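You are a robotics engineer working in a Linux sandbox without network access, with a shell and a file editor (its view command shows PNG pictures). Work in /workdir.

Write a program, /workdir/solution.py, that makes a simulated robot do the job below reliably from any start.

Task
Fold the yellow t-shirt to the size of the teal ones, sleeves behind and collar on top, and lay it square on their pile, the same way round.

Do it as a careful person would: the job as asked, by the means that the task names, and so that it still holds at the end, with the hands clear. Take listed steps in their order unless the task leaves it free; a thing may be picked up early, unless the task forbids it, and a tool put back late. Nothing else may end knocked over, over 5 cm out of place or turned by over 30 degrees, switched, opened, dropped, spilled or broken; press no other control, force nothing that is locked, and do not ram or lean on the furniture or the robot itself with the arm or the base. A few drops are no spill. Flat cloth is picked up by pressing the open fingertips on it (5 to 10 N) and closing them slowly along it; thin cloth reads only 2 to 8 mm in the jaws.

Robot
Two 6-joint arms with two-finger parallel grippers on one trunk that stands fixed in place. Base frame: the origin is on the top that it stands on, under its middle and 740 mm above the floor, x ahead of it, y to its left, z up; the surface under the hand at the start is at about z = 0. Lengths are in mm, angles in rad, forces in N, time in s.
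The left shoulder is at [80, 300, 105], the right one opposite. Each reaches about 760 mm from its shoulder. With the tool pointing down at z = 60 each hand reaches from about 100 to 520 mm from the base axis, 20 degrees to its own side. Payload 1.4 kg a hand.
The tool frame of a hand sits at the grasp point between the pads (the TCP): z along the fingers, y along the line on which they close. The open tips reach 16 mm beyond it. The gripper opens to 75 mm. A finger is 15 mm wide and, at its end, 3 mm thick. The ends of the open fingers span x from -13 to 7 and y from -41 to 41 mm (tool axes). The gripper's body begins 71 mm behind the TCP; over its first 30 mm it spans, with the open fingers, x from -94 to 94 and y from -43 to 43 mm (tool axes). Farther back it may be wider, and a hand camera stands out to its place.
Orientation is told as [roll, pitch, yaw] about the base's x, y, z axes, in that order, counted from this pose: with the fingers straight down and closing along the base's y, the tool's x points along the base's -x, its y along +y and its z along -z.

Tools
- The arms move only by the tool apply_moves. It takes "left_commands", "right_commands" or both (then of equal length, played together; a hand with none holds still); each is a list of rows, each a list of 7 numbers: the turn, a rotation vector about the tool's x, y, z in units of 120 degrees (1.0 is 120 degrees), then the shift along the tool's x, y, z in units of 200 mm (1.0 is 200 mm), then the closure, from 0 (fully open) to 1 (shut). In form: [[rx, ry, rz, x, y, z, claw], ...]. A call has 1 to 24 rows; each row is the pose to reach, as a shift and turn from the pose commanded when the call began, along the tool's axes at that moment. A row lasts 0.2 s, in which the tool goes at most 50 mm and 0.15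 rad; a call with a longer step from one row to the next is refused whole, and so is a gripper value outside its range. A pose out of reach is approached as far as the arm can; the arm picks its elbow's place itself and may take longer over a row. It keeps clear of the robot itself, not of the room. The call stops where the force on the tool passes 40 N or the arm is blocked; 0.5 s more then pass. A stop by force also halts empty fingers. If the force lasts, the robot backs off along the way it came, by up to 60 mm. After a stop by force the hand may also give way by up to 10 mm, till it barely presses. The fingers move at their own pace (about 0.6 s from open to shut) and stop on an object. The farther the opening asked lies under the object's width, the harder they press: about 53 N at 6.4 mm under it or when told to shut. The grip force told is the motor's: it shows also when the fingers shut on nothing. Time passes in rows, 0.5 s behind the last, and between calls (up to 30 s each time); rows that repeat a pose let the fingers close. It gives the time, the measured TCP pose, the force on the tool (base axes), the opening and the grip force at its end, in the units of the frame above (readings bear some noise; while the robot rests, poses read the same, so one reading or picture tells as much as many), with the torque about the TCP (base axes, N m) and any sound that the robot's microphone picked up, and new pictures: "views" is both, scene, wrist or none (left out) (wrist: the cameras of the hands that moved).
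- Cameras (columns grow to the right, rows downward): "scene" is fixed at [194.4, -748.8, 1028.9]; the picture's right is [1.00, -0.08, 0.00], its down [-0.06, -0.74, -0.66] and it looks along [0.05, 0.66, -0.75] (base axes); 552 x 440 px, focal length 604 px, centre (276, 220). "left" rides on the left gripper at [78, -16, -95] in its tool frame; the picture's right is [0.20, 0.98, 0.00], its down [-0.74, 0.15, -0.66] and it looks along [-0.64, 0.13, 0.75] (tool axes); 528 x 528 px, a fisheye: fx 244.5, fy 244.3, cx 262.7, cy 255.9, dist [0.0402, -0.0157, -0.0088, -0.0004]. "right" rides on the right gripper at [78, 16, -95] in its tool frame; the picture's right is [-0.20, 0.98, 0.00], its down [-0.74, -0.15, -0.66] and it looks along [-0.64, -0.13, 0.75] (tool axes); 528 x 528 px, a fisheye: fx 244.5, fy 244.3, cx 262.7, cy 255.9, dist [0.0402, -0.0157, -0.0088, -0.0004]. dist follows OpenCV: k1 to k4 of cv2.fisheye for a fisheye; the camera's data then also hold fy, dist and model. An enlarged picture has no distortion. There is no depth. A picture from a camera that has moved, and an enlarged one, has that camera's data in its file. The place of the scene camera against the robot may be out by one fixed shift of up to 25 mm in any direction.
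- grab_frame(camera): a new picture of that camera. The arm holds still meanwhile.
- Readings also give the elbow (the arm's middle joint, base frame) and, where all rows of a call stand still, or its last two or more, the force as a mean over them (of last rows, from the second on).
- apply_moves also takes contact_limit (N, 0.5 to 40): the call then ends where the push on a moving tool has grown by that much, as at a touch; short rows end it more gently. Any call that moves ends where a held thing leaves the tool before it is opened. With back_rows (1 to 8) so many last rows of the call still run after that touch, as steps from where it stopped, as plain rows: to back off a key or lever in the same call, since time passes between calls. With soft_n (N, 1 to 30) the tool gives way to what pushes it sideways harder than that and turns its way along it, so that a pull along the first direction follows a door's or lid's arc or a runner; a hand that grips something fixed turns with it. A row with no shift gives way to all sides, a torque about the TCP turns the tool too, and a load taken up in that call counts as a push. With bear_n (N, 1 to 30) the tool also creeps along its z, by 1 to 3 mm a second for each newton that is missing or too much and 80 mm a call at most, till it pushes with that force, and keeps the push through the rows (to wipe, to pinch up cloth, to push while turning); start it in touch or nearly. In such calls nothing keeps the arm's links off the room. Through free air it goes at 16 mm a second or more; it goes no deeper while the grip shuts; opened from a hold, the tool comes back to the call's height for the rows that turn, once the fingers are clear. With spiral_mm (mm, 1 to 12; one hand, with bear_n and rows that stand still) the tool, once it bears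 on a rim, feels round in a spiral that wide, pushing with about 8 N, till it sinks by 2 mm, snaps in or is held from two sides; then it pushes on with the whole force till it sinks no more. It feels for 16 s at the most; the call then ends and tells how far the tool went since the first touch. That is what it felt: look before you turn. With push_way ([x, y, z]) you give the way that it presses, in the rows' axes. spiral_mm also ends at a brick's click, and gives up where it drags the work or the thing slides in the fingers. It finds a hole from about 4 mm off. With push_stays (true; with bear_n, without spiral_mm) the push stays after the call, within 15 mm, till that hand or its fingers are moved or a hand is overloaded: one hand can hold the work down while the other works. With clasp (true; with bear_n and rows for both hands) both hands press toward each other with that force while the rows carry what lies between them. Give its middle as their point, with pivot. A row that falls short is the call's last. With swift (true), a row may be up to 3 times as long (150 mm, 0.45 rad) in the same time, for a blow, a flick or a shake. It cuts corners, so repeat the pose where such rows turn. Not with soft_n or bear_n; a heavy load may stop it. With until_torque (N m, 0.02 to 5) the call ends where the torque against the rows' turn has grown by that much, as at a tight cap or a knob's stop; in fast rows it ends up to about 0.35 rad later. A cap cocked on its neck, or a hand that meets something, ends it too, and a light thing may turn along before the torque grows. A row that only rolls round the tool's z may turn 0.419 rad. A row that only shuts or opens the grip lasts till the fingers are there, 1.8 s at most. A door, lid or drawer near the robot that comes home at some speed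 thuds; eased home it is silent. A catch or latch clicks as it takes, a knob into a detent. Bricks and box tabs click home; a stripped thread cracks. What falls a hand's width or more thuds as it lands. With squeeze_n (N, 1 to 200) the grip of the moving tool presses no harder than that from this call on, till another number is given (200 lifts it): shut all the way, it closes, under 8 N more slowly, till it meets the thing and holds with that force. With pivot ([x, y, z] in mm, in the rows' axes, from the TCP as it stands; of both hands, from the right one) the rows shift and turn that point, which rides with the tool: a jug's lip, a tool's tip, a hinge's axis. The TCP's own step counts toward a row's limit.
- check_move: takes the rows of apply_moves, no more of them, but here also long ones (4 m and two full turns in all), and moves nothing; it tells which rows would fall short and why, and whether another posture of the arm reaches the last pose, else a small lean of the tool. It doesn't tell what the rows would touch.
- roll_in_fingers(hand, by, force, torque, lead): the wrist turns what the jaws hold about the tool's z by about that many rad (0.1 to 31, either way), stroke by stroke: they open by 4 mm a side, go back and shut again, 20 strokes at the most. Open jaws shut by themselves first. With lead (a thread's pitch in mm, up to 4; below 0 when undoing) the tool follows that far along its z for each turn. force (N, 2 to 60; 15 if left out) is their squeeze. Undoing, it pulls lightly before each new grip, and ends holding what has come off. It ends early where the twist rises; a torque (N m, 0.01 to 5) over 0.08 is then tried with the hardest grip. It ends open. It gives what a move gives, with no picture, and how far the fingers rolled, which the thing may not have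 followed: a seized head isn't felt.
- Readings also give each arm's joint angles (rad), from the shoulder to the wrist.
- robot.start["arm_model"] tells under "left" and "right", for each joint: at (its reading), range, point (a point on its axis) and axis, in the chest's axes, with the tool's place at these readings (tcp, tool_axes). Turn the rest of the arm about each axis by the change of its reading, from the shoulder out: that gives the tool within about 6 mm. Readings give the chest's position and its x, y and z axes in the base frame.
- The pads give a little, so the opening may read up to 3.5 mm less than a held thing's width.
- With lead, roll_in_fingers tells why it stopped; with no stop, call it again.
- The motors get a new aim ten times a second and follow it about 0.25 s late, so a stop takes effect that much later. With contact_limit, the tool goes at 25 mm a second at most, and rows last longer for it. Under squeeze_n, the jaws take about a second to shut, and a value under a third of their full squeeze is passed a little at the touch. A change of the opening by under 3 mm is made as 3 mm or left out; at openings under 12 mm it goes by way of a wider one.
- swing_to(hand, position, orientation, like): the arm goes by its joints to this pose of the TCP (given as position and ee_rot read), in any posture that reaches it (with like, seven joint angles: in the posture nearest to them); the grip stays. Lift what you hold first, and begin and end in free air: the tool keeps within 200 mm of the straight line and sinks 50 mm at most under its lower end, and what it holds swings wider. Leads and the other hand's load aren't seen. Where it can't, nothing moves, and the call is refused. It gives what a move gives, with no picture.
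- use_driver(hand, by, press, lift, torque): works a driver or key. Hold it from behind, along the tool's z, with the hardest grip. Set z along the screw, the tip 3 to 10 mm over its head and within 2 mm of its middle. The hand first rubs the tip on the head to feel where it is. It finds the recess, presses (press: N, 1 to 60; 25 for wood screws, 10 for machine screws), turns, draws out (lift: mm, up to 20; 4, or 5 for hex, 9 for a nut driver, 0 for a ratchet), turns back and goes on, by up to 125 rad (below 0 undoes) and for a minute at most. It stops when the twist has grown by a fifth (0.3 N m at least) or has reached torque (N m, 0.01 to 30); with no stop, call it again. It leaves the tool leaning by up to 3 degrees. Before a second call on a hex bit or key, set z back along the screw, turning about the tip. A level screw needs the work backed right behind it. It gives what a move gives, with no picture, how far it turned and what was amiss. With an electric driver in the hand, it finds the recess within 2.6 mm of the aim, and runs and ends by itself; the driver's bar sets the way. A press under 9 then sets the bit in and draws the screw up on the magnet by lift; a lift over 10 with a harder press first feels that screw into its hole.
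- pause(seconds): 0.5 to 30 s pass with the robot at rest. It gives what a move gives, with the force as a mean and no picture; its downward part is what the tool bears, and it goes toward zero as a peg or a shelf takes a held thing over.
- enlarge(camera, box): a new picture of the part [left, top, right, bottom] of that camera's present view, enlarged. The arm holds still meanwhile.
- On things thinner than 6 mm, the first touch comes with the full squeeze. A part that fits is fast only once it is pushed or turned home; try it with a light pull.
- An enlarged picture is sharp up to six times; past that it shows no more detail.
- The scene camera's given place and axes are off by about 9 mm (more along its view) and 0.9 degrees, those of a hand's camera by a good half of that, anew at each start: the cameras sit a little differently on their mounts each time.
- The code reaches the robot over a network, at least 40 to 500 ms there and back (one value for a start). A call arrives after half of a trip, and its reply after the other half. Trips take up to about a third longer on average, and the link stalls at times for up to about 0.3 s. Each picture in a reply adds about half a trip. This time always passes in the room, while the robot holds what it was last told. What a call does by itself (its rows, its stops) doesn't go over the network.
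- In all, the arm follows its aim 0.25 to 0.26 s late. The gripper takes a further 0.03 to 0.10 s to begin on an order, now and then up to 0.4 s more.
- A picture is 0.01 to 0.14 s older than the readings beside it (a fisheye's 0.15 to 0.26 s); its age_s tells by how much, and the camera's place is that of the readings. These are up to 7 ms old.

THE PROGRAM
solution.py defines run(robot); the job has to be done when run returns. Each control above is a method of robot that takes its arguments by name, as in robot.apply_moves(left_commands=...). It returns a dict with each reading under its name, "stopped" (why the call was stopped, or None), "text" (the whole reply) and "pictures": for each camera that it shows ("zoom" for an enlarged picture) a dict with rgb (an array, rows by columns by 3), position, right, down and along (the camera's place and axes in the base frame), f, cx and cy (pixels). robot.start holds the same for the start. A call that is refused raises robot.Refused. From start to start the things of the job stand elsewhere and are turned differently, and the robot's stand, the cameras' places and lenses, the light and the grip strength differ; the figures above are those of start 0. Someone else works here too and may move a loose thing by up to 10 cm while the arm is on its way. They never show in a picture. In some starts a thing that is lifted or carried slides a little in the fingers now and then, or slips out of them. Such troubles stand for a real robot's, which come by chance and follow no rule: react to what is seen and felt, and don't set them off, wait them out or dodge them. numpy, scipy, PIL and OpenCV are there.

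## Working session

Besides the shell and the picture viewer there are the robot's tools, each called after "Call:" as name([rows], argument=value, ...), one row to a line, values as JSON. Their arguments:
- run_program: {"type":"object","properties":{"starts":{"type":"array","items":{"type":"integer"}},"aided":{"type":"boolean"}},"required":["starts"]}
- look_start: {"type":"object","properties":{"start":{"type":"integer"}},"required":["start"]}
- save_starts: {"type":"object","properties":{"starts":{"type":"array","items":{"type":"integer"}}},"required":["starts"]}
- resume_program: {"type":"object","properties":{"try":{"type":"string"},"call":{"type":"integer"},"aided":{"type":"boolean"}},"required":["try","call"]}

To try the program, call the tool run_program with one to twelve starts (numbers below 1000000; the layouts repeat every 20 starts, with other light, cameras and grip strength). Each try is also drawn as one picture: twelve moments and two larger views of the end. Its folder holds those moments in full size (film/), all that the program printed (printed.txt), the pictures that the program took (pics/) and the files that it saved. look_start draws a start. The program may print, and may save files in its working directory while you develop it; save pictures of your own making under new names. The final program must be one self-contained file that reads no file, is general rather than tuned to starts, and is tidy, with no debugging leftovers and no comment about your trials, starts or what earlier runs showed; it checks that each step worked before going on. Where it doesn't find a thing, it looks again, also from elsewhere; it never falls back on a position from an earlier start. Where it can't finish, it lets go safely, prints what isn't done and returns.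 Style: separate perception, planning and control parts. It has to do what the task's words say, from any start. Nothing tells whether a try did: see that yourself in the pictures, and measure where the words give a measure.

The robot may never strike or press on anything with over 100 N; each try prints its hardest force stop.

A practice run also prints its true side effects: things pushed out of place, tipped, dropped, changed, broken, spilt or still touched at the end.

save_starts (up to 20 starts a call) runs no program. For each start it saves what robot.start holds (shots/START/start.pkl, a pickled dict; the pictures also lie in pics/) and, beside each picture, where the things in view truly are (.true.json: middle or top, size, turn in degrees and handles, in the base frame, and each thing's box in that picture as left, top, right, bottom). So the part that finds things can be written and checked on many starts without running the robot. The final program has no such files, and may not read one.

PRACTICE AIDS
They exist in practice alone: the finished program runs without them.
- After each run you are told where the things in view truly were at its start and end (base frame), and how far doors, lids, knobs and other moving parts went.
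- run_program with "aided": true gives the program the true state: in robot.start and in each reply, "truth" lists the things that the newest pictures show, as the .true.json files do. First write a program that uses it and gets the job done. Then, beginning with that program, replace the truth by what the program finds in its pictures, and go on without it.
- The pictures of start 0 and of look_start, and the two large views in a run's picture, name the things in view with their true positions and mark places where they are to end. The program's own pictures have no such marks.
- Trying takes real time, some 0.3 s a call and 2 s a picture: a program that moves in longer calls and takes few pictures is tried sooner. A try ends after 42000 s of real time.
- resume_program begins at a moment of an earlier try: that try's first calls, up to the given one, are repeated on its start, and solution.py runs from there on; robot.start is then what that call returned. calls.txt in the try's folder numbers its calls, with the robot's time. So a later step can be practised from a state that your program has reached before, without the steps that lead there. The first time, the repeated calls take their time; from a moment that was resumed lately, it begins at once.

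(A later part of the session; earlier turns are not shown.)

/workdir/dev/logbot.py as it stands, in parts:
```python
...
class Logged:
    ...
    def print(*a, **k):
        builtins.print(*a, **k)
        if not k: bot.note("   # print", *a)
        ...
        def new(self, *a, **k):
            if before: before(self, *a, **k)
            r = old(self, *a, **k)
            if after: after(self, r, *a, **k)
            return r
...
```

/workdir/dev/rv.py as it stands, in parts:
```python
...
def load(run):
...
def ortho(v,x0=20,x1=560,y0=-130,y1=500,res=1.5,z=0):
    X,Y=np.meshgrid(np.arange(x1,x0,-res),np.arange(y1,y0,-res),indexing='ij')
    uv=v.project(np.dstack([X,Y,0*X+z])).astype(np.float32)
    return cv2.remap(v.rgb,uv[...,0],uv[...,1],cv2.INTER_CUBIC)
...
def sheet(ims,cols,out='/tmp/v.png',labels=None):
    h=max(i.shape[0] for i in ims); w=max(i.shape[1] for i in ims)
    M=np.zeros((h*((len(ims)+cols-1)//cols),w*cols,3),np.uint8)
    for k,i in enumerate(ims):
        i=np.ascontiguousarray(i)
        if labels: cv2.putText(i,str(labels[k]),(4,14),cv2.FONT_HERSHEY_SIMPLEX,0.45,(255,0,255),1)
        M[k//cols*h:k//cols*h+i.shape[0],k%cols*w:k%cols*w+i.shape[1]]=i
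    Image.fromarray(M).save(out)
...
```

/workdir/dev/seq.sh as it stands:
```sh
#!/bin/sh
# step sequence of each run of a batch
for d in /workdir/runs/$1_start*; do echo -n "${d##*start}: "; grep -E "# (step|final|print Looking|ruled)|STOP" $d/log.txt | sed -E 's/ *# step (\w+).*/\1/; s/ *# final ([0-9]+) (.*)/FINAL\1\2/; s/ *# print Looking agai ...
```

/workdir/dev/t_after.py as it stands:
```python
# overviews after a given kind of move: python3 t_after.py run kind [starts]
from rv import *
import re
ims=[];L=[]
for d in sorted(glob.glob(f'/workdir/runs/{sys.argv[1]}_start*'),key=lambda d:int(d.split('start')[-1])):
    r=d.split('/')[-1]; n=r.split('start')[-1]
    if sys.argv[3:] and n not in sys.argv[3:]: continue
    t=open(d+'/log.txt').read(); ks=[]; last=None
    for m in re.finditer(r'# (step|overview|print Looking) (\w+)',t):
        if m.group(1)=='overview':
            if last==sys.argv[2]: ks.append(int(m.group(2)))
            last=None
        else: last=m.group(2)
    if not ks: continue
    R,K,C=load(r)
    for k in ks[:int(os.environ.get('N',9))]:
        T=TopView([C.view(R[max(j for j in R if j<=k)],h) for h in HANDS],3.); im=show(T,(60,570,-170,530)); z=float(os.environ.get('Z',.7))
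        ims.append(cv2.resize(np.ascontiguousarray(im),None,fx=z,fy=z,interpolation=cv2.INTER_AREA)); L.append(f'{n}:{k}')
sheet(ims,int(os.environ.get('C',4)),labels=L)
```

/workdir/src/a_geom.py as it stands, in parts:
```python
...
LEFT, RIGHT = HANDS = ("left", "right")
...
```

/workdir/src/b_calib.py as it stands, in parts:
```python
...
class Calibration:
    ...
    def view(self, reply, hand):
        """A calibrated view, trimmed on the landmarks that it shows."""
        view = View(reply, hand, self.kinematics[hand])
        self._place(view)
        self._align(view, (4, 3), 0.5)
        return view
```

Call:
run_program(starts=[36,37,38,39,40,41,42,43,44,45,46,47])

```text
start 36: the program ran to its end; ended at 168 s after 50 calls; force stops 0; side effects: none; picture: runs/013_start36/film.png
truly, at the start (base frame, mm): yellow t-shirt middle [279.0, 207.0, 32.0], its own corners (two of the hem, then the upper outer ends) [[275.0, 286.0, 1.0], [283.0, 214.0, 1.0], [181.0, 158.0, 1.0], [356.0, 262.0, 1.0]], the middle of its top edge [257.0, 123.0, 5.0], 20% lying open; folded teal t-shirt middle [323.0, -175.0, 40.0], turned 89.0 degrees; folded teal t-shirt middle [313.0, -177.0, 19.0], turned 87.0 degrees; white board middle [318.0, -180.0, 5.0], turned 88.0 degrees
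truly, at the end (base frame, mm): yellow t-shirt middle [323.0, -173.0, 68.0], its own corners (two of the hem, then the upper outer ends) [[213.0, -201.0, 52.0], [234.0, -136.0, 52.0], [334.0, -199.0, 80.0], [295.0, -184.0, 51.0]], the middle of its top edge [228.0, -157.0, 60.0], 26% lying open
Done.
sim 50 calls, real 2169

start 37: the program ran to its end; ended at 215 s after 57 calls; force stops 0; side effects: none; picture: runs/013_start37/film.png
truly, at the start (base frame, mm): yellow t-shirt middle [261.0, 213.0, 32.0], its own corners (two of the hem, then the upper outer ends) [[265.0, 134.0, 1.0], [257.0, 206.0, 1.0], [359.0, 262.0, 1.0], [184.0, 158.0, 1.0]], the middle of its top edge [283.0, 297.0, 5.0], 20% lying open; folded teal t-shirt middle [333.0, -177.0, 40.0], turned 91.0 degrees; folded teal t-shirt middle [323.0, -181.0, 19.0], turned 89.0 degrees; white board middle [328.0, -181.0, 5.0], turned 90.0 degrees
truly, at the end (base frame, mm): yellow t-shirt middle [335.0, -178.0, 66.0], its own corners (two of the hem, then the upper outer ends) [[242.0, -193.0, 52.0], [238.0, -113.0, 52.0], [321.0, -200.0, 72.0], [298.0, -189.0, 51.0]], the middle of its top edge [245.0, -168.0, 59.0], 26% lying open
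Done.
sim 57 calls, real 2519

start 38: the program ran to its end; ended at 171 s after 49 calls; force stops 0; side effects: none; picture: runs/013_start38/film.png
truly, at the start (base frame, mm): yellow t-shirt middle [279.0, 207.0, 32.0], its own corners (two of the hem, then the upper outer ends) [[275.0, 286.0, 1.0], [283.0, 214.0, 1.0], [181.0, 158.0, 1.0], [356.0, 262.0, 1.0]], the middle of its top edge [257.0, 123.0, 5.0], 20% lying open; folded teal t-shirt middle [317.0, -175.0, 40.0], turned 92.0 degrees; folded teal t-shirt middle [307.0, -180.0, 19.0], turned 89.0 degrees; white board middle [312.0, -180.0, 5.0], turned 91.0 degrees
truly, at the end (base frame, mm): yellow t-shirt middle [353.0, -174.0, 63.0], its own corners (two of the hem, then the upper outer ends) [[250.0, -145.0, 52.0], [229.0, -146.0, 56.0], [339.0, -192.0, 61.0], [399.0, -90.0, 58.0]], the middle of its top edge [252.0, -221.0, 68.0], 26% lying open
Not done: the shirt is on the pile, but its edges are off the pile's and its size is not the pile's and a part of it sticks out and its collar is out of place.
sim 49 calls, real 2091

start 39: the program ran to its end; ended at 197 s after 60 calls; force stops 0; side effects: none; picture: runs/013_start39/film.png
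truly, at the start (base frame, mm): yellow t-shirt middle [261.0, 213.0, 32.0], its own corners (two of the hem, then the upper outer ends) [[265.0, 134.0, 1.0], [257.0, 206.0, 1.0], [359.0, 262.0, 1.0], [184.0, 158.0, 1.0]], the middle of its top edge [283.0, 297.0, 5.0], 20% lying open; folded teal t-shirt middle [332.0, -181.0, 40.0], turned 108.0 degrees; folded teal t-shirt middle [323.0, -192.0, 19.0], turned 105.0 degrees; white board middle [328.0, -187.0, 5.0], turned 107.0 degrees
truly, at the end (base frame, mm): yellow t-shirt middle [335.0, -182.0, 64.0], its own corners (two of the hem, then the upper outer ends) [[243.0, -206.0, 52.0], [229.0, -173.0, 52.0], [333.0, -209.0, 71.0], [328.0, -176.0, 53.0]], the middle of its top edge [227.0, -198.0, 59.0], 28% lying open
Done.
sim 60 calls, real 2466

start 40: the program ran to its end; ended at 187 s after 49 calls; force stops 0; side effects: none; picture: runs/013_start40/film.png
truly, at the start (base frame, mm): yellow t-shirt middle [279.0, 207.0, 32.0], its own corners (two of the hem, then the upper outer ends) [[275.0, 286.0, 1.0], [283.0, 214.0, 1.0], [181.0, 158.0, 1.0], [356.0, 262.0, 1.0]], the middle of its top edge [257.0, 123.0, 5.0], 20% lying open; folded teal t-shirt middle [308.0, -191.0, 40.0], turned 91.0 degrees; folded teal t-shirt middle [298.0, -195.0, 19.0], turned 89.0 degrees; white board middle [303.0, -195.0, 5.0], turned 90.0 degrees
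truly, at the end (base frame, mm): yellow t-shirt middle [315.0, -189.0, 66.0], its own corners (two of the hem, then the upper outer ends) [[207.0, -189.0, 52.0], [211.0, -161.0, 55.0], [317.0, -225.0, 72.0], [284.0, -181.0, 58.0]], the middle of its top edge [218.0, -172.0, 62.0], 27% lying open
Done.
sim 49 calls, real 2278

start 41: the program ran to its end; ended at 187 s after 60 calls; force stops 0; side effects: none; picture: runs/013_start41/film.png
truly, at the start (base frame, mm): yellow t-shirt middle [261.0, 213.0, 32.0], its own corners (two of the hem, then the upper outer ends) [[265.0, 134.0, 1.0], [257.0, 206.0, 1.0], [359.0, 262.0, 1.0], [184.0, 158.0, 1.0]], the middle of its top edge [283.0, 297.0, 5.0], 20% lying open; folded teal t-shirt middle [346.0, -173.0, 40.0], turned 95.0 degrees; folded teal t-shirt middle [334.0, -181.0, 19.0], turned 93.0 degrees; white board middle [341.0, -178.0, 5.0], turned 94.0 degrees
truly, at the end (base frame, mm): yellow t-shirt middle [345.0, -177.0, 66.0], its own corners (two of the hem, then the upper outer ends) [[236.0, -204.0, 52.0], [251.0, -136.0, 52.0], [350.0, -211.0, 76.0], [311.0, -178.0, 51.0]], the middle of its top edge [242.0, -170.0, 58.0], 27% lying open
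Done.
sim 60 calls, real 2415

start 42: the program ran to its end; ended at 169 s after 51 calls; force stops 0; side effects: none; picture: runs/013_start42/film.png
truly, at the start (base frame, mm): yellow t-shirt middle [279.0, 207.0, 32.0], its own corners (two of the hem, then the upper outer ends) [[275.0, 286.0, 1.0], [283.0, 214.0, 1.0], [181.0, 158.0, 1.0], [356.0, 262.0, 1.0]], the middle of its top edge [257.0, 123.0, 5.0], 20% lying open; folded teal t-shirt middle [336.0, -184.0, 40.0], turned 87.0 degrees; folded teal t-shirt middle [326.0, -184.0, 19.0], turned 85.0 degrees; white board middle [331.0, -188.0, 5.0], turned 86.0 degrees
truly, at the end (base frame, mm): yellow t-shirt middle [348.0, -191.0, 63.0], its own corners (two of the hem, then the upper outer ends) [[249.0, -187.0, 52.0], [252.0, -141.0, 57.0], [328.0, -210.0, 67.0], [352.0, -164.0, 55.0]], the middle of its top edge [244.0, -179.0, 65.0], 28% lying open
Done.
sim 51 calls, real 2315

start 43: the program ran to its end; ended at 196 s after 59 calls; force stops 0; side effects: none; picture: runs/013_start43/film.png
truly, at the start (base frame, mm): yellow t-shirt middle [261.0, 213.0, 32.0], its own corners (two of the hem, then the upper outer ends) [[265.0, 134.0, 1.0], [257.0, 206.0, 1.0], [359.0, 262.0, 1.0], [184.0, 158.0, 1.0]], the middle of its top edge [283.0, 297.0, 5.0], 20% lying open; folded teal t-shirt middle [308.0, -176.0, 40.0], turned 92.0 degrees; folded teal t-shirt middle [298.0, -181.0, 19.0], turned 90.0 degrees; white board middle [303.0, -181.0, 5.0], turned 91.0 degrees
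truly, at the end (base frame, mm): yellow t-shirt middle [319.0, -183.0, 63.0], its own corners (two of the hem, then the upper outer ends) [[216.0, -181.0, 52.0], [212.0, -144.0, 52.0], [315.0, -215.0, 64.0], [313.0, -140.0, 59.0]], the middle of its top edge [208.0, -183.0, 62.0], 25% lying open
Done.
sim 59 calls, real 2462

start 44: the program ran to its end; ended at 187 s after 58 calls; force stops 0; side effects: none; picture: runs/013_start44/film.png
truly, at the start (base frame, mm): yellow t-shirt middle [261.0, 213.0, 32.0], its own corners (two of the hem, then the upper outer ends) [[265.0, 134.0, 1.0], [257.0, 206.0, 1.0], [359.0, 262.0, 1.0], [184.0, 158.0, 1.0]], the middle of its top edge [283.0, 297.0, 5.0], 20% lying open; folded teal t-shirt middle [335.0, -178.0, 40.0], turned 83.0 degrees; folded teal t-shirt middle [325.0, -174.0, 19.0], turned 81.0 degrees; white board middle [329.0, -182.0, 5.0], turned 82.0 degrees
truly, at the end (base frame, mm): yellow t-shirt middle [338.0, -180.0, 65.0], its own corners (two of the hem, then the upper outer ends) [[239.0, -177.0, 52.0], [256.0, -132.0, 52.0], [319.0, -199.0, 65.0], [327.0, -146.0, 59.0]], the middle of its top edge [235.0, -148.0, 64.0], 26% lying open
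Done.
sim 58 calls, real 2425

start 45: the program ran to its end; ended at 171 s after 49 calls; force stops 0; side effects: none; picture: runs/013_start45/film.png
truly, at the start (base frame, mm): yellow t-shirt middle [279.0, 207.0, 32.0], its own corners (two of the hem, then the upper outer ends) [[275.0, 286.0, 1.0], [283.0, 214.0, 1.0], [181.0, 158.0, 1.0], [356.0, 262.0, 1.0]], the middle of its top edge [257.0, 123.0, 5.0], 20% lying open; folded teal t-shirt middle [334.0, -180.0, 40.0], turned 103.0 degrees; folded teal t-shirt middle [324.0, -192.0, 19.0], turned 101.0 degrees; white board middle [330.0, -185.0, 5.0], turned 102.0 degrees
truly, at the end (base frame, mm): yellow t-shirt middle [340.0, -184.0, 63.0], its own corners (two of the hem, then the upper outer ends) [[239.0, -206.0, 52.0], [232.0, -178.0, 53.0], [351.0, -200.0, 66.0], [296.0, -157.0, 52.0]], the middle of its top edge [239.0, -198.0, 63.0], 28% lying open
Done.
sim 49 calls, real 2091

start 46: the program ran to its end; ended at 168 s after 53 calls; force stops 0; side effects: none; picture: runs/013_start46/film.png
truly, at the start (base frame, mm): yellow t-shirt middle [279.0, 207.0, 32.0], its own corners (two of the hem, then the upper outer ends) [[275.0, 286.0, 1.0], [283.0, 214.0, 1.0], [181.0, 158.0, 1.0], [356.0, 262.0, 1.0]], the middle of its top edge [257.0, 123.0, 5.0], 20% lying open; folded teal t-shirt middle [310.0, -184.0, 40.0], turned 89.0 degrees; folded teal t-shirt middle [300.0, -186.0, 19.0], turned 87.0 degrees; white board middle [305.0, -189.0, 5.0], turned 88.0 degrees
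truly, at the end (base frame, mm): yellow t-shirt middle [312.0, -190.0, 67.0], its own corners (two of the hem, then the upper outer ends) [[223.0, -183.0, 52.0], [218.0, -143.0, 52.0], [321.0, -219.0, 76.0], [282.0, -225.0, 52.0]], the middle of its top edge [212.0, -170.0, 64.0], 26% lying open
Done.
sim 53 calls, real 2121

start 47: the program ran to its end; ended at 169 s after 49 calls; force stops 0; side effects: none; picture: runs/013_start47/film.png
truly, at the start (base frame, mm): yellow t-shirt middle [279.0, 207.0, 32.0], its own corners (two of the hem, then the upper outer ends) [[275.0, 286.0, 1.0], [283.0, 214.0, 1.0], [181.0, 158.0, 1.0], [356.0, 262.0, 1.0]], the middle of its top edge [257.0, 123.0, 5.0], 20% lying open; folded teal t-shirt middle [318.0, -194.0, 40.0], turned 86.0 degrees; folded teal t-shirt middle [308.0, -193.0, 19.0], turned 83.0 degrees; white board middle [312.0, -198.0, 5.0], turned 85.0 degrees
truly, at the end (base frame, mm): yellow t-shirt middle [320.0, -194.0, 66.0], its own corners (two of the hem, then the upper outer ends) [[217.0, -179.0, 52.0], [215.0, -164.0, 52.0], [309.0, -221.0, 75.0], [304.0, -178.0, 57.0]], the middle of its top edge [219.0, -181.0, 63.0], 24% lying open
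Done.
sim 49 calls, real 2210
```

```bash
cd /workdir/dev; ./seq.sh 013; grep -l "leant" ../runs/013*/log.txt; python3 t_fin.py 013 36 37 38 39 40 41 42 43 44 45 46 47
```

```text
36: sp fl ha X ST FINAL49[] 

37: sp tu fl ha ST FINAL56[] 

38: sp fl ha ST FINAL48["its edges are off the pile's", "its size is not the pile's", 'a part of it sticks out', 'its collar is out of place'] 

39: sp tu fl ha X ST FINAL59[] 

40: sp fl ha ST FINAL48[] 

41: sp tu fl ha X ST FINAL59[] 

42: sp fl ha X ST FINAL50[] 

43: sp tu fl ha X ST FINAL58[] 

44: sp tu fl ha ST FINAL57[] 

45: sp fl ha ST FINAL48[] 

46: sp fl ha XX ST FINAL52[] 

47: sp fl ha ST FINAL48[] 

36 pile 214x172 edges(collar,fold,far,near) [-2. -1.  1.  9.] out [ 4.  8. 13.  8.] size 212x181 box 224x202 collar [ 5. -5.] 0
37 pile 211x168 edges(collar,fold,far,near) [-5.  0.  8. 10.] out [3. 1. 7. 7.] size 206x186 box 210x200 collar [1. 2.] 0
38 pile 212x170 edges(collar,fold,far,near) [ -9.  23.  -1. -11.] out [ 2.  9.  3. 16.] size 226x158 box 237x177 collar [-35.  26.] 4
39 pile 214x170 edges(collar,fold,far,near) [-1. -2. 12. 11.] out [6. 2. 2. 8.] size 210x194 box 219x205 collar [-3.  3.] 0
40 pile 212x170 edges(collar,fold,far,near) [3. 2. 4. 9.] out [2. 9. 3. 5.] size 217x183 box 228x191 collar [ 0. -1.] 0
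41 pile 211x168 edges(collar,fold,far,near) [ 5. -3. 10.  3.] out [4. 7. 3. 6.] size 213x182 box 223x190 collar [2. 8.] 0
42 pile 214x170 edges(collar,fold,far,near) [-6.  7. 16. -1.] out [ 3.  3.  2. 10.] size 216x185 box 221x197 collar [-9.  5.] 0
43 pile 211x169 edges(collar,fold,far,near) [-4.  4. 13. -4.] out [6. 1. 2. 2.] size 211x178 box 218x182 collar [-2. 15.] 0
44 pile 211x169 edges(collar,fold,far,near) [-6.  4.  4.  2.] out [9. 1. 2. 5.] size 209x175 box 219x182 collar [ 2. -1.] 0
45 pile 214x170 edges(collar,fold,far,near) [-0.  0. 17. -1.] out [3. 4. 2. 8.] size 213x186 box 221x196 collar [ 2. 12.] 0
46 pile 212x170 edges(collar,fold,far,near) [-4. -4. 14.  2.] out [2. 9. 4. 5.] size 204x186 box 215x196 collar [11.  1.] 0
47 pile 213x170 edges(collar,fold,far,near) [ 3. -2.  0. -3.] out [2. 2. 5. 3.] size 213x167 box 217x175 collar [ 2. 14.] 0
```

View /tmp/v.png

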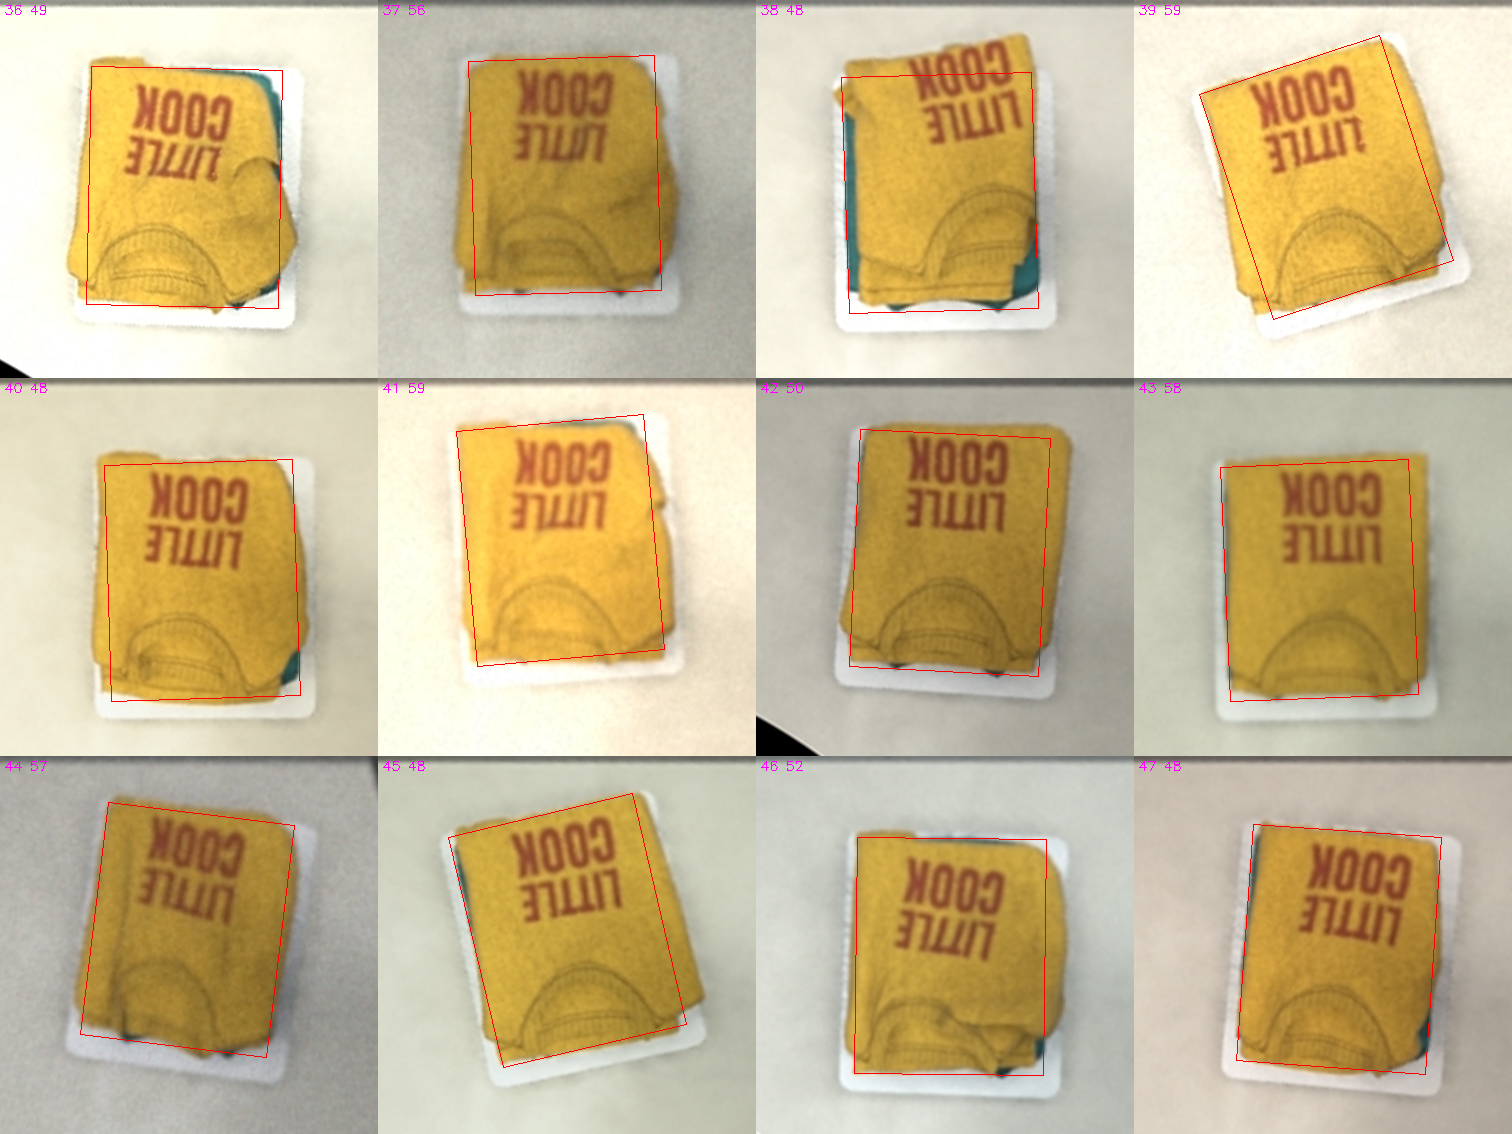

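```bash
cd /workdir; for n in 36 37 38 39 40 41 42 43 44 45 46 47; do echo -n "$n "; awk '/# step stack/{p=1} /# final/{p=0} p' runs/013_start$n/log.txt | grep -E "# (at|step)" | awk '/step/{printf "%s %s ", $4,$5; for(i=1;i<=NF;i++) if($i=="swerve") printf "sw %s ", $(i+1); c=0; next} {c++; if(c==2||c==3||c==6) {printf "| "; for(i=1;i<=NF;i++) if($i=="w") printf "%s ", $(i+1)}} END{print ""}'; done; ls runs/013_start36/film | tail -5; cd dev; python3 - <<'E'
from rv import *
ims=[];L=[]
for n in (36,46,40,47,42,45):
    R,K,C=load(f'013_start{n}'); p=R[max(R)]['pictures']['scene']; 
    P=np.array([325,-183,65.])-p['position']; u=p['cx']+p['f']*(P@p['right'])/(P@p['along']); v=p['cy']+p['f']*(P@p['down'])/(P@p['along'])
    ims.append(cv2.resize(p['rgb'][int(v-60):int(v+60),int(u-80):int(u+80)],None,fx=3,fy=3,interpolation=cv2.INTER_CUBIC)); L.append(n)
sheet(ims,3,labels=L)
E
```

```text
36 cost 2.8 sw 0.30 sw 0.00 | 4.6 4.6 | 4.2 4.2 | 3.4 4.2 
37 cost 1.5 sw 0.00 sw -0.00 | 4.8 4.4 | 4.4 4.2 | 4.0 4.0 
38 cost 1.3 sw 0.30 sw 0.00 | 4.2 4.1 | 4.0 3.9 | 3.6 3.7 
39 cost 1.3 sw 0.30 sw 0.00 | 4.1 4.5 | 3.9 4.3 | 3.6 4.3 
40 cost 1.5 sw 0.30 sw 0.00 | 5.2 4.3 | 5.0 4.1 | 4.5 3.9 
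41 cost 4.0 sw 0.30 sw 0.00 | 4.3 7.0 | 3.9 6.6 | 3.5 6.2 
42 cost 6.2 sw 0.30 sw 0.00 | 3.6 6.0 | 3.4 4.3 | 2.9 3.8 
43 cost 1.7 sw 0.30 sw 0.00 | 4.1 6.1 | 3.9 5.7 | 3.4 3.2 
44 cost 1.6 sw 0.00 sw 0.00 | 5.2 7.4 | 4.8 4.4 | 4.4 4.1 
45 cost 1.9 sw 0.30 sw -0.00 | 2.7 4.5 | 2.5 4.3 | 2.1 4.0 
46 cost 5.3 sw 0.30 sw -0.00 | 3.3 7.7 | 2.9 4.2 | 2.4 4.0 
47 cost 2.8 sw 0.30 sw -0.00 | 3.4 7.6 | 3.2 4.4 | 2.8 4.0 
07_112s.png
08_129s.png
09_145s.png
10_163s.png
11_168s.pngTraceback (most recent call last):
  File "<stdin>", line 6, in <module>
cv2.error: OpenCV(4.12.0) /io/opencv/modules/imgproc/src/resize.cpp:4208: error: (-215:Assertion failed) !ssize.empty() in function 'resize'
```

View /tmp/v.png

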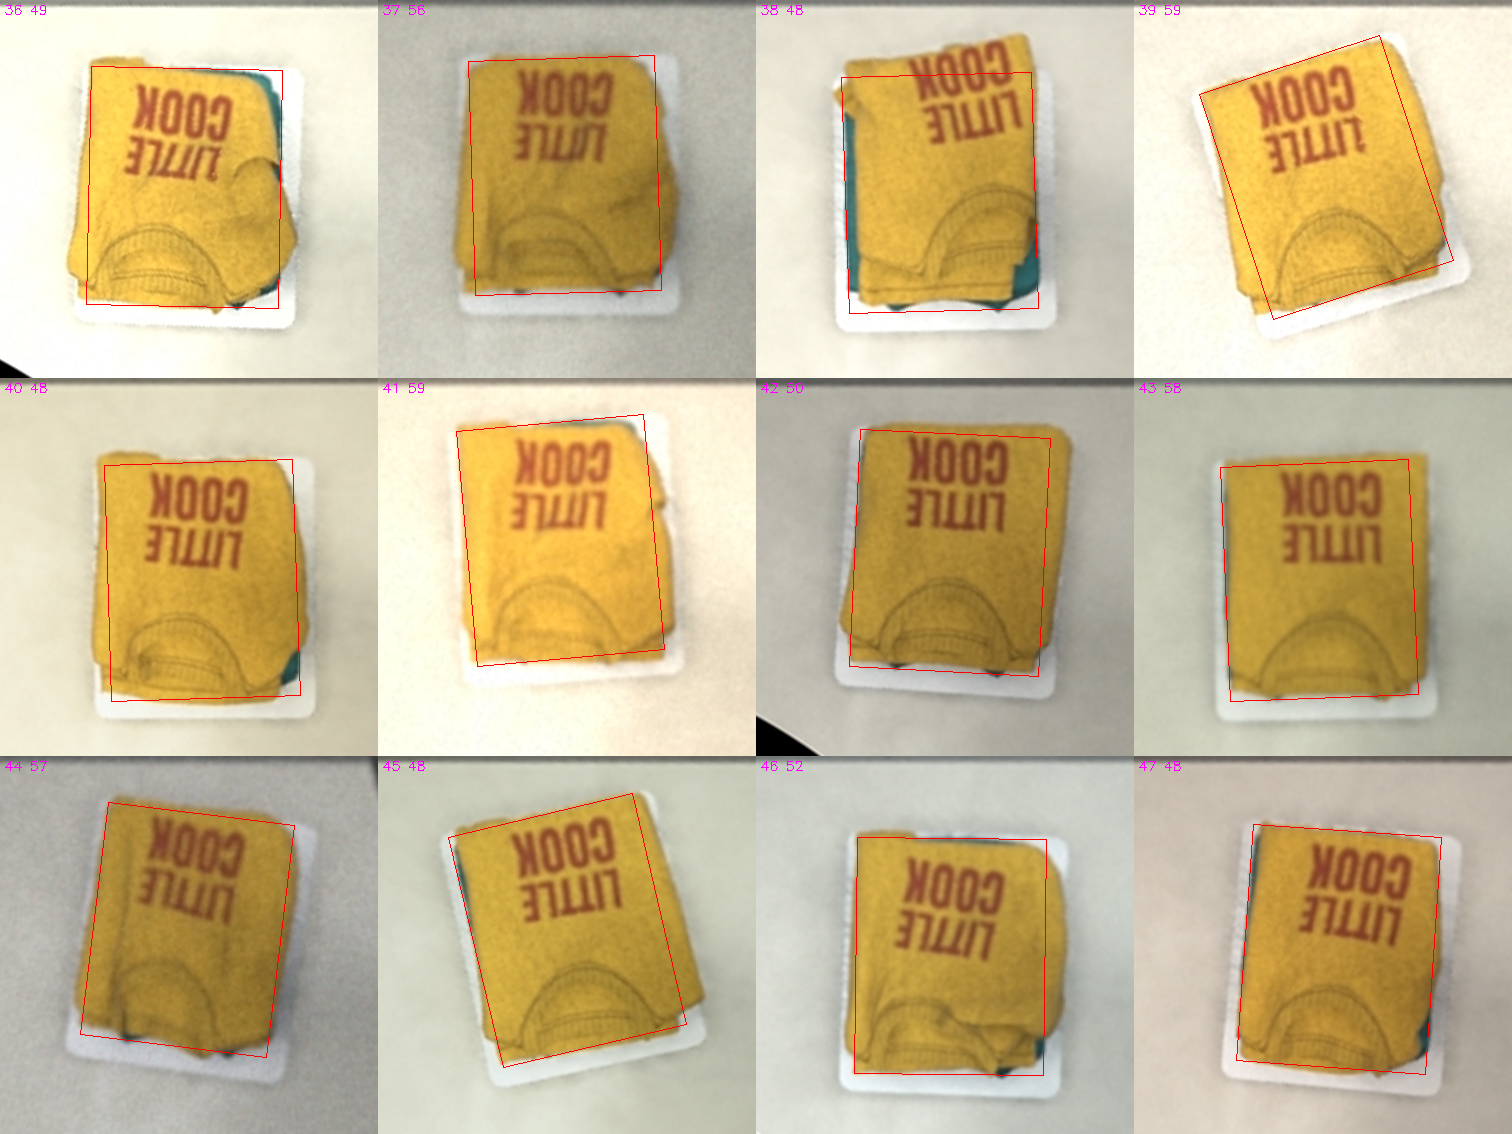

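```bash
cd /workdir; python3 - <<'E'
from PIL import Image
im=Image.open('runs/013_start36/film.png'); print(im.size)
E
ls runs/013_start36 runs/013_start36/film | head -60 | tr '\n' ' '
```

```text
(1280, 1000)
runs/013_start36: calibration.pkl calls.txt film film.png log.txt pics printed.txt r000.pkl r001.pkl r002.pkl r003.pkl r004.pkl r005.pkl r006.pkl r007.pkl r008.pkl r009.pkl r010.pkl r013.pkl r014.pkl r017.pkl r022.pkl r025.pkl r029.pkl r032.pkl r036.pkl r037.pkl r042.pkl r049.pkl r050.pkl solution.py  runs/013_start36/film: 00_0s.png 01_14s.png 02_27s.png 03_41s.png 04_58s.png 05_74s.png 06_96s.png 07_112s.png 08_129s.png 09_145s.png 10_163s.png 11_168s.png 
```

View /workdir/runs/013_start36/film.png

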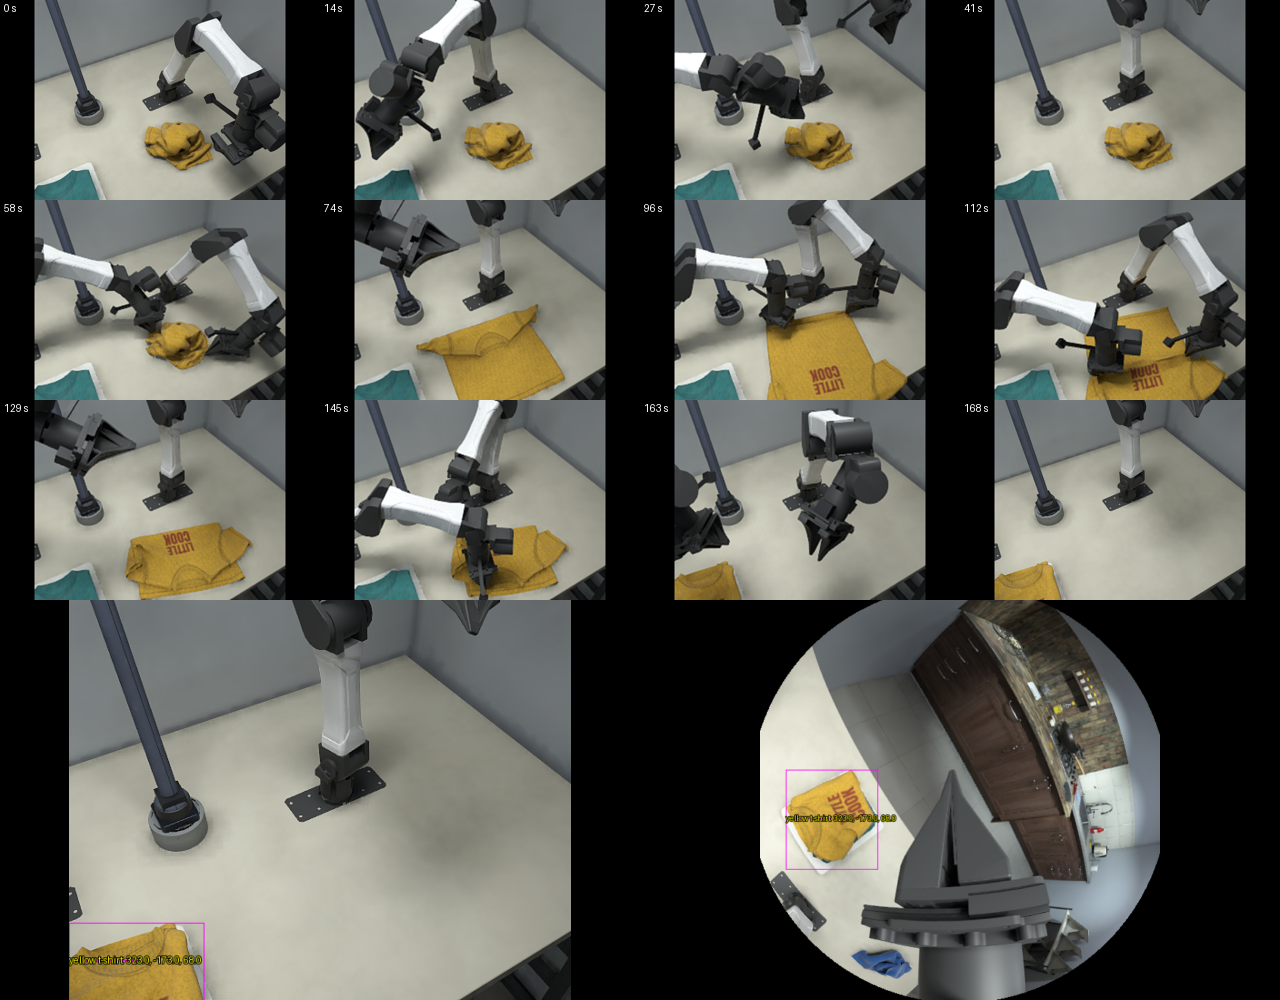

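```bash
cd /workdir/dev; Z=.62 C=6 python3 t_after.py 013 flatten; cp /tmp/v.png /tmp/a.png; Z=.62 C=6 python3 t_after.py 013 halve; python3 -c "
from PIL import Image
a=Image.open('/tmp/a.png');b=Image.open('/tmp/v.png');c=Image.new('RGB',(a.width,a.height+b.height));c.paste(a,(0,0));c.paste(b,(0,a.height));c.save('/tmp/v.png')"
```

```text
(no output)
```

View /tmp/v.png

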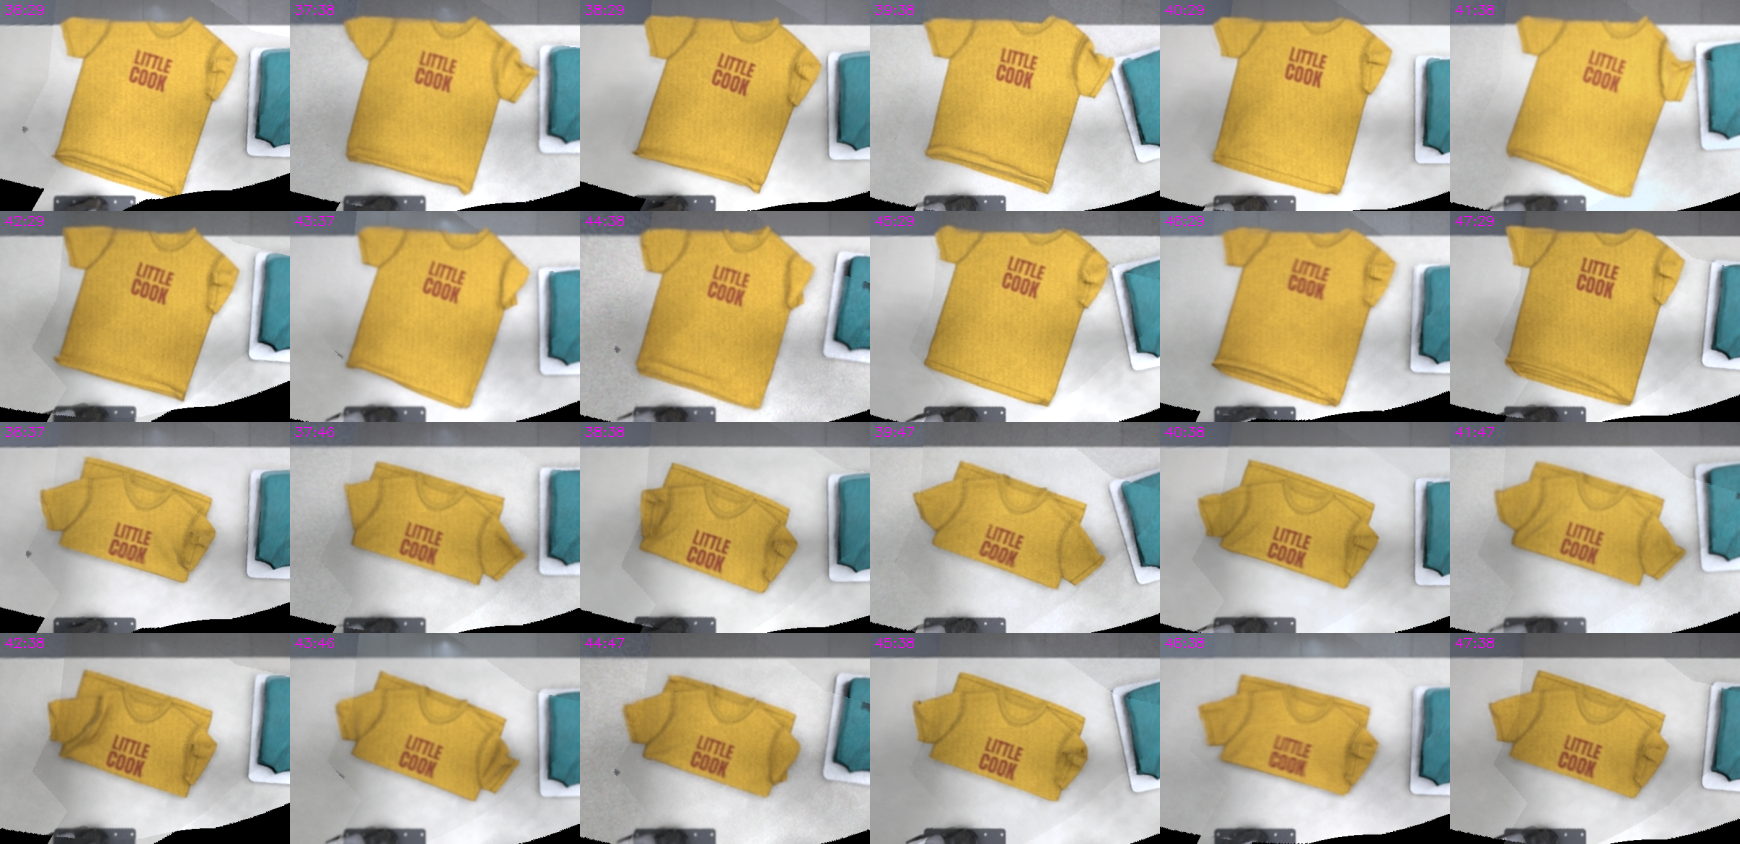

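```bash
cd /workdir/dev; python3 - <<'E'
from rv import *
ims=[];L=[]
for n in (36,45):
    R,K,C=load(f'013_start{n}')
    for k,c in ((17,(190,160)),(22,(185,20)),(25,(185,20)),(29,(400,-20)),(32,(400,-20)),(42,(310,20))):
        k=max(j for j in R if j<=k); v=C.view(R[k],RIGHT)
        ims.append(ortho(v,c[0]-90,c[0]+90,c[1]-90,c[1]+90,res=.7,z=5)); L.append(f'{n}:{k}')
sheet(ims,6,labels=L)
E
```

```text
(no output)
```

View /tmp/v.png

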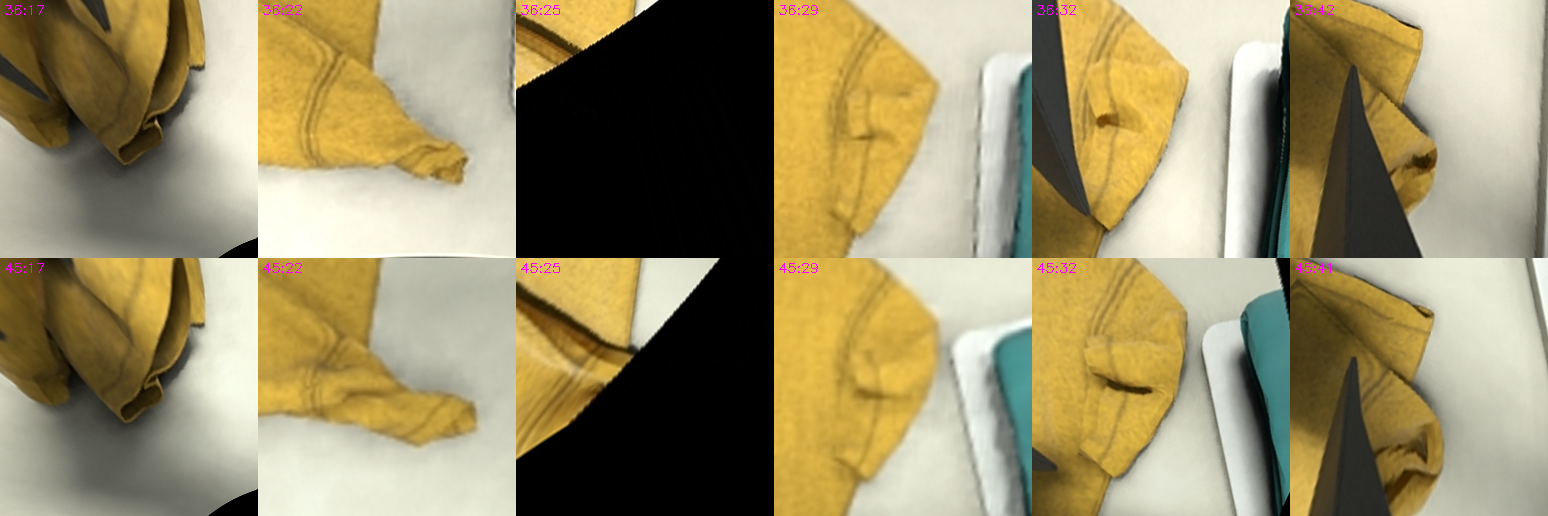

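```bash
cd /workdir; python3 - <<'E'
import json,glob
f=sorted(glob.glob('shots/0/pics/*right*.true.json')+glob.glob('shots/0/*right*.true.json'))[0]; t=json.load(open(f)); print(f); print(json.dumps(t)[:2200])
E
grep -h "shirt {" runs/00[6-9]*/log.txt | tail -3 | cut -c1-500
```

```text
shots/0/pics/000_right.true.json
{"time_s": 0.0, "things": [{"name": "yellow t-shirt", "centre": [279.0, 207.0, 32.0], "corners": [[379.0, 278.0, 4.0], [330.0, 308.0, 4.0], [162.0, 159.0, 8.0], [235.0, 108.0, 2.0]], "top_z": 111.0, "own_corners": [[275.0, 286.0, 1.0], [283.0, 214.0, 1.0], [181.0, 158.0, 1.0], [356.0, 262.0, 1.0]], "lies_open": 0.2, "neck": [257.0, 123.0, 5.0]}, {"name": "folded teal t-shirt", "centre": [308.0, -191.0, 40.0], "size": [189.0, 229.0, 21.0], "yaw": 91.0, "tilt": 0, "foot_top_z": [30.0, 51.0], "box": [180, -20, 531, 221]}, {"name": "folded teal t-shirt", "centre": [298.0, -195.0, 19.0], "size": [189.0, 229.0, 21.0], "yaw": 89.0, "tilt": 0, "foot_top_z": [7.0, 31.0], "box": [174, -23, 288, 182]}, {"name": "white board", "centre": [303.0, -195.0, 5.0], "size": [220.0, 260.0, 9.0], "yaw": 90.0, "tilt": 0, "foot_top_z": [0.0, 9.0], "box": [135, -16, 456, 214]}]}
      shirt {'centre': [349.0, -190.0, 61.0], 'top_z': 90.0, 'own_corners': [[200.0, -198.0, 51.0], [218.0, -110.0, 56.0], [369.0, -192.0, 68.0], [405.0, -181.0, 64.0]], 'lies_open': 0.31, 'neck': [262.0, -207.0, 60.0]}
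      shirt {'centre': [349.0, -190.0, 61.0], 'top_z': 90.0, 'own_corners': [[200.0, -198.0, 51.0], [218.0, -110.0, 56.0], [369.0, -192.0, 68.0], [405.0, -181.0, 64.0]], 'lies_open': 0.31, 'neck': [262.0, -207.0, 60.0]}
      shirt {'centre': [349.0, -190.0, 61.0], 'top_z': 90.0, 'own_corners': [[200.0, -198.0, 51.0], [218.0, -110.0, 56.0], [369.0, -192.0, 68.0], [405.0, -181.0, 64.0]], 'lies_open': 0.31, 'neck': [262.0, -207.0, 60.0]}
```

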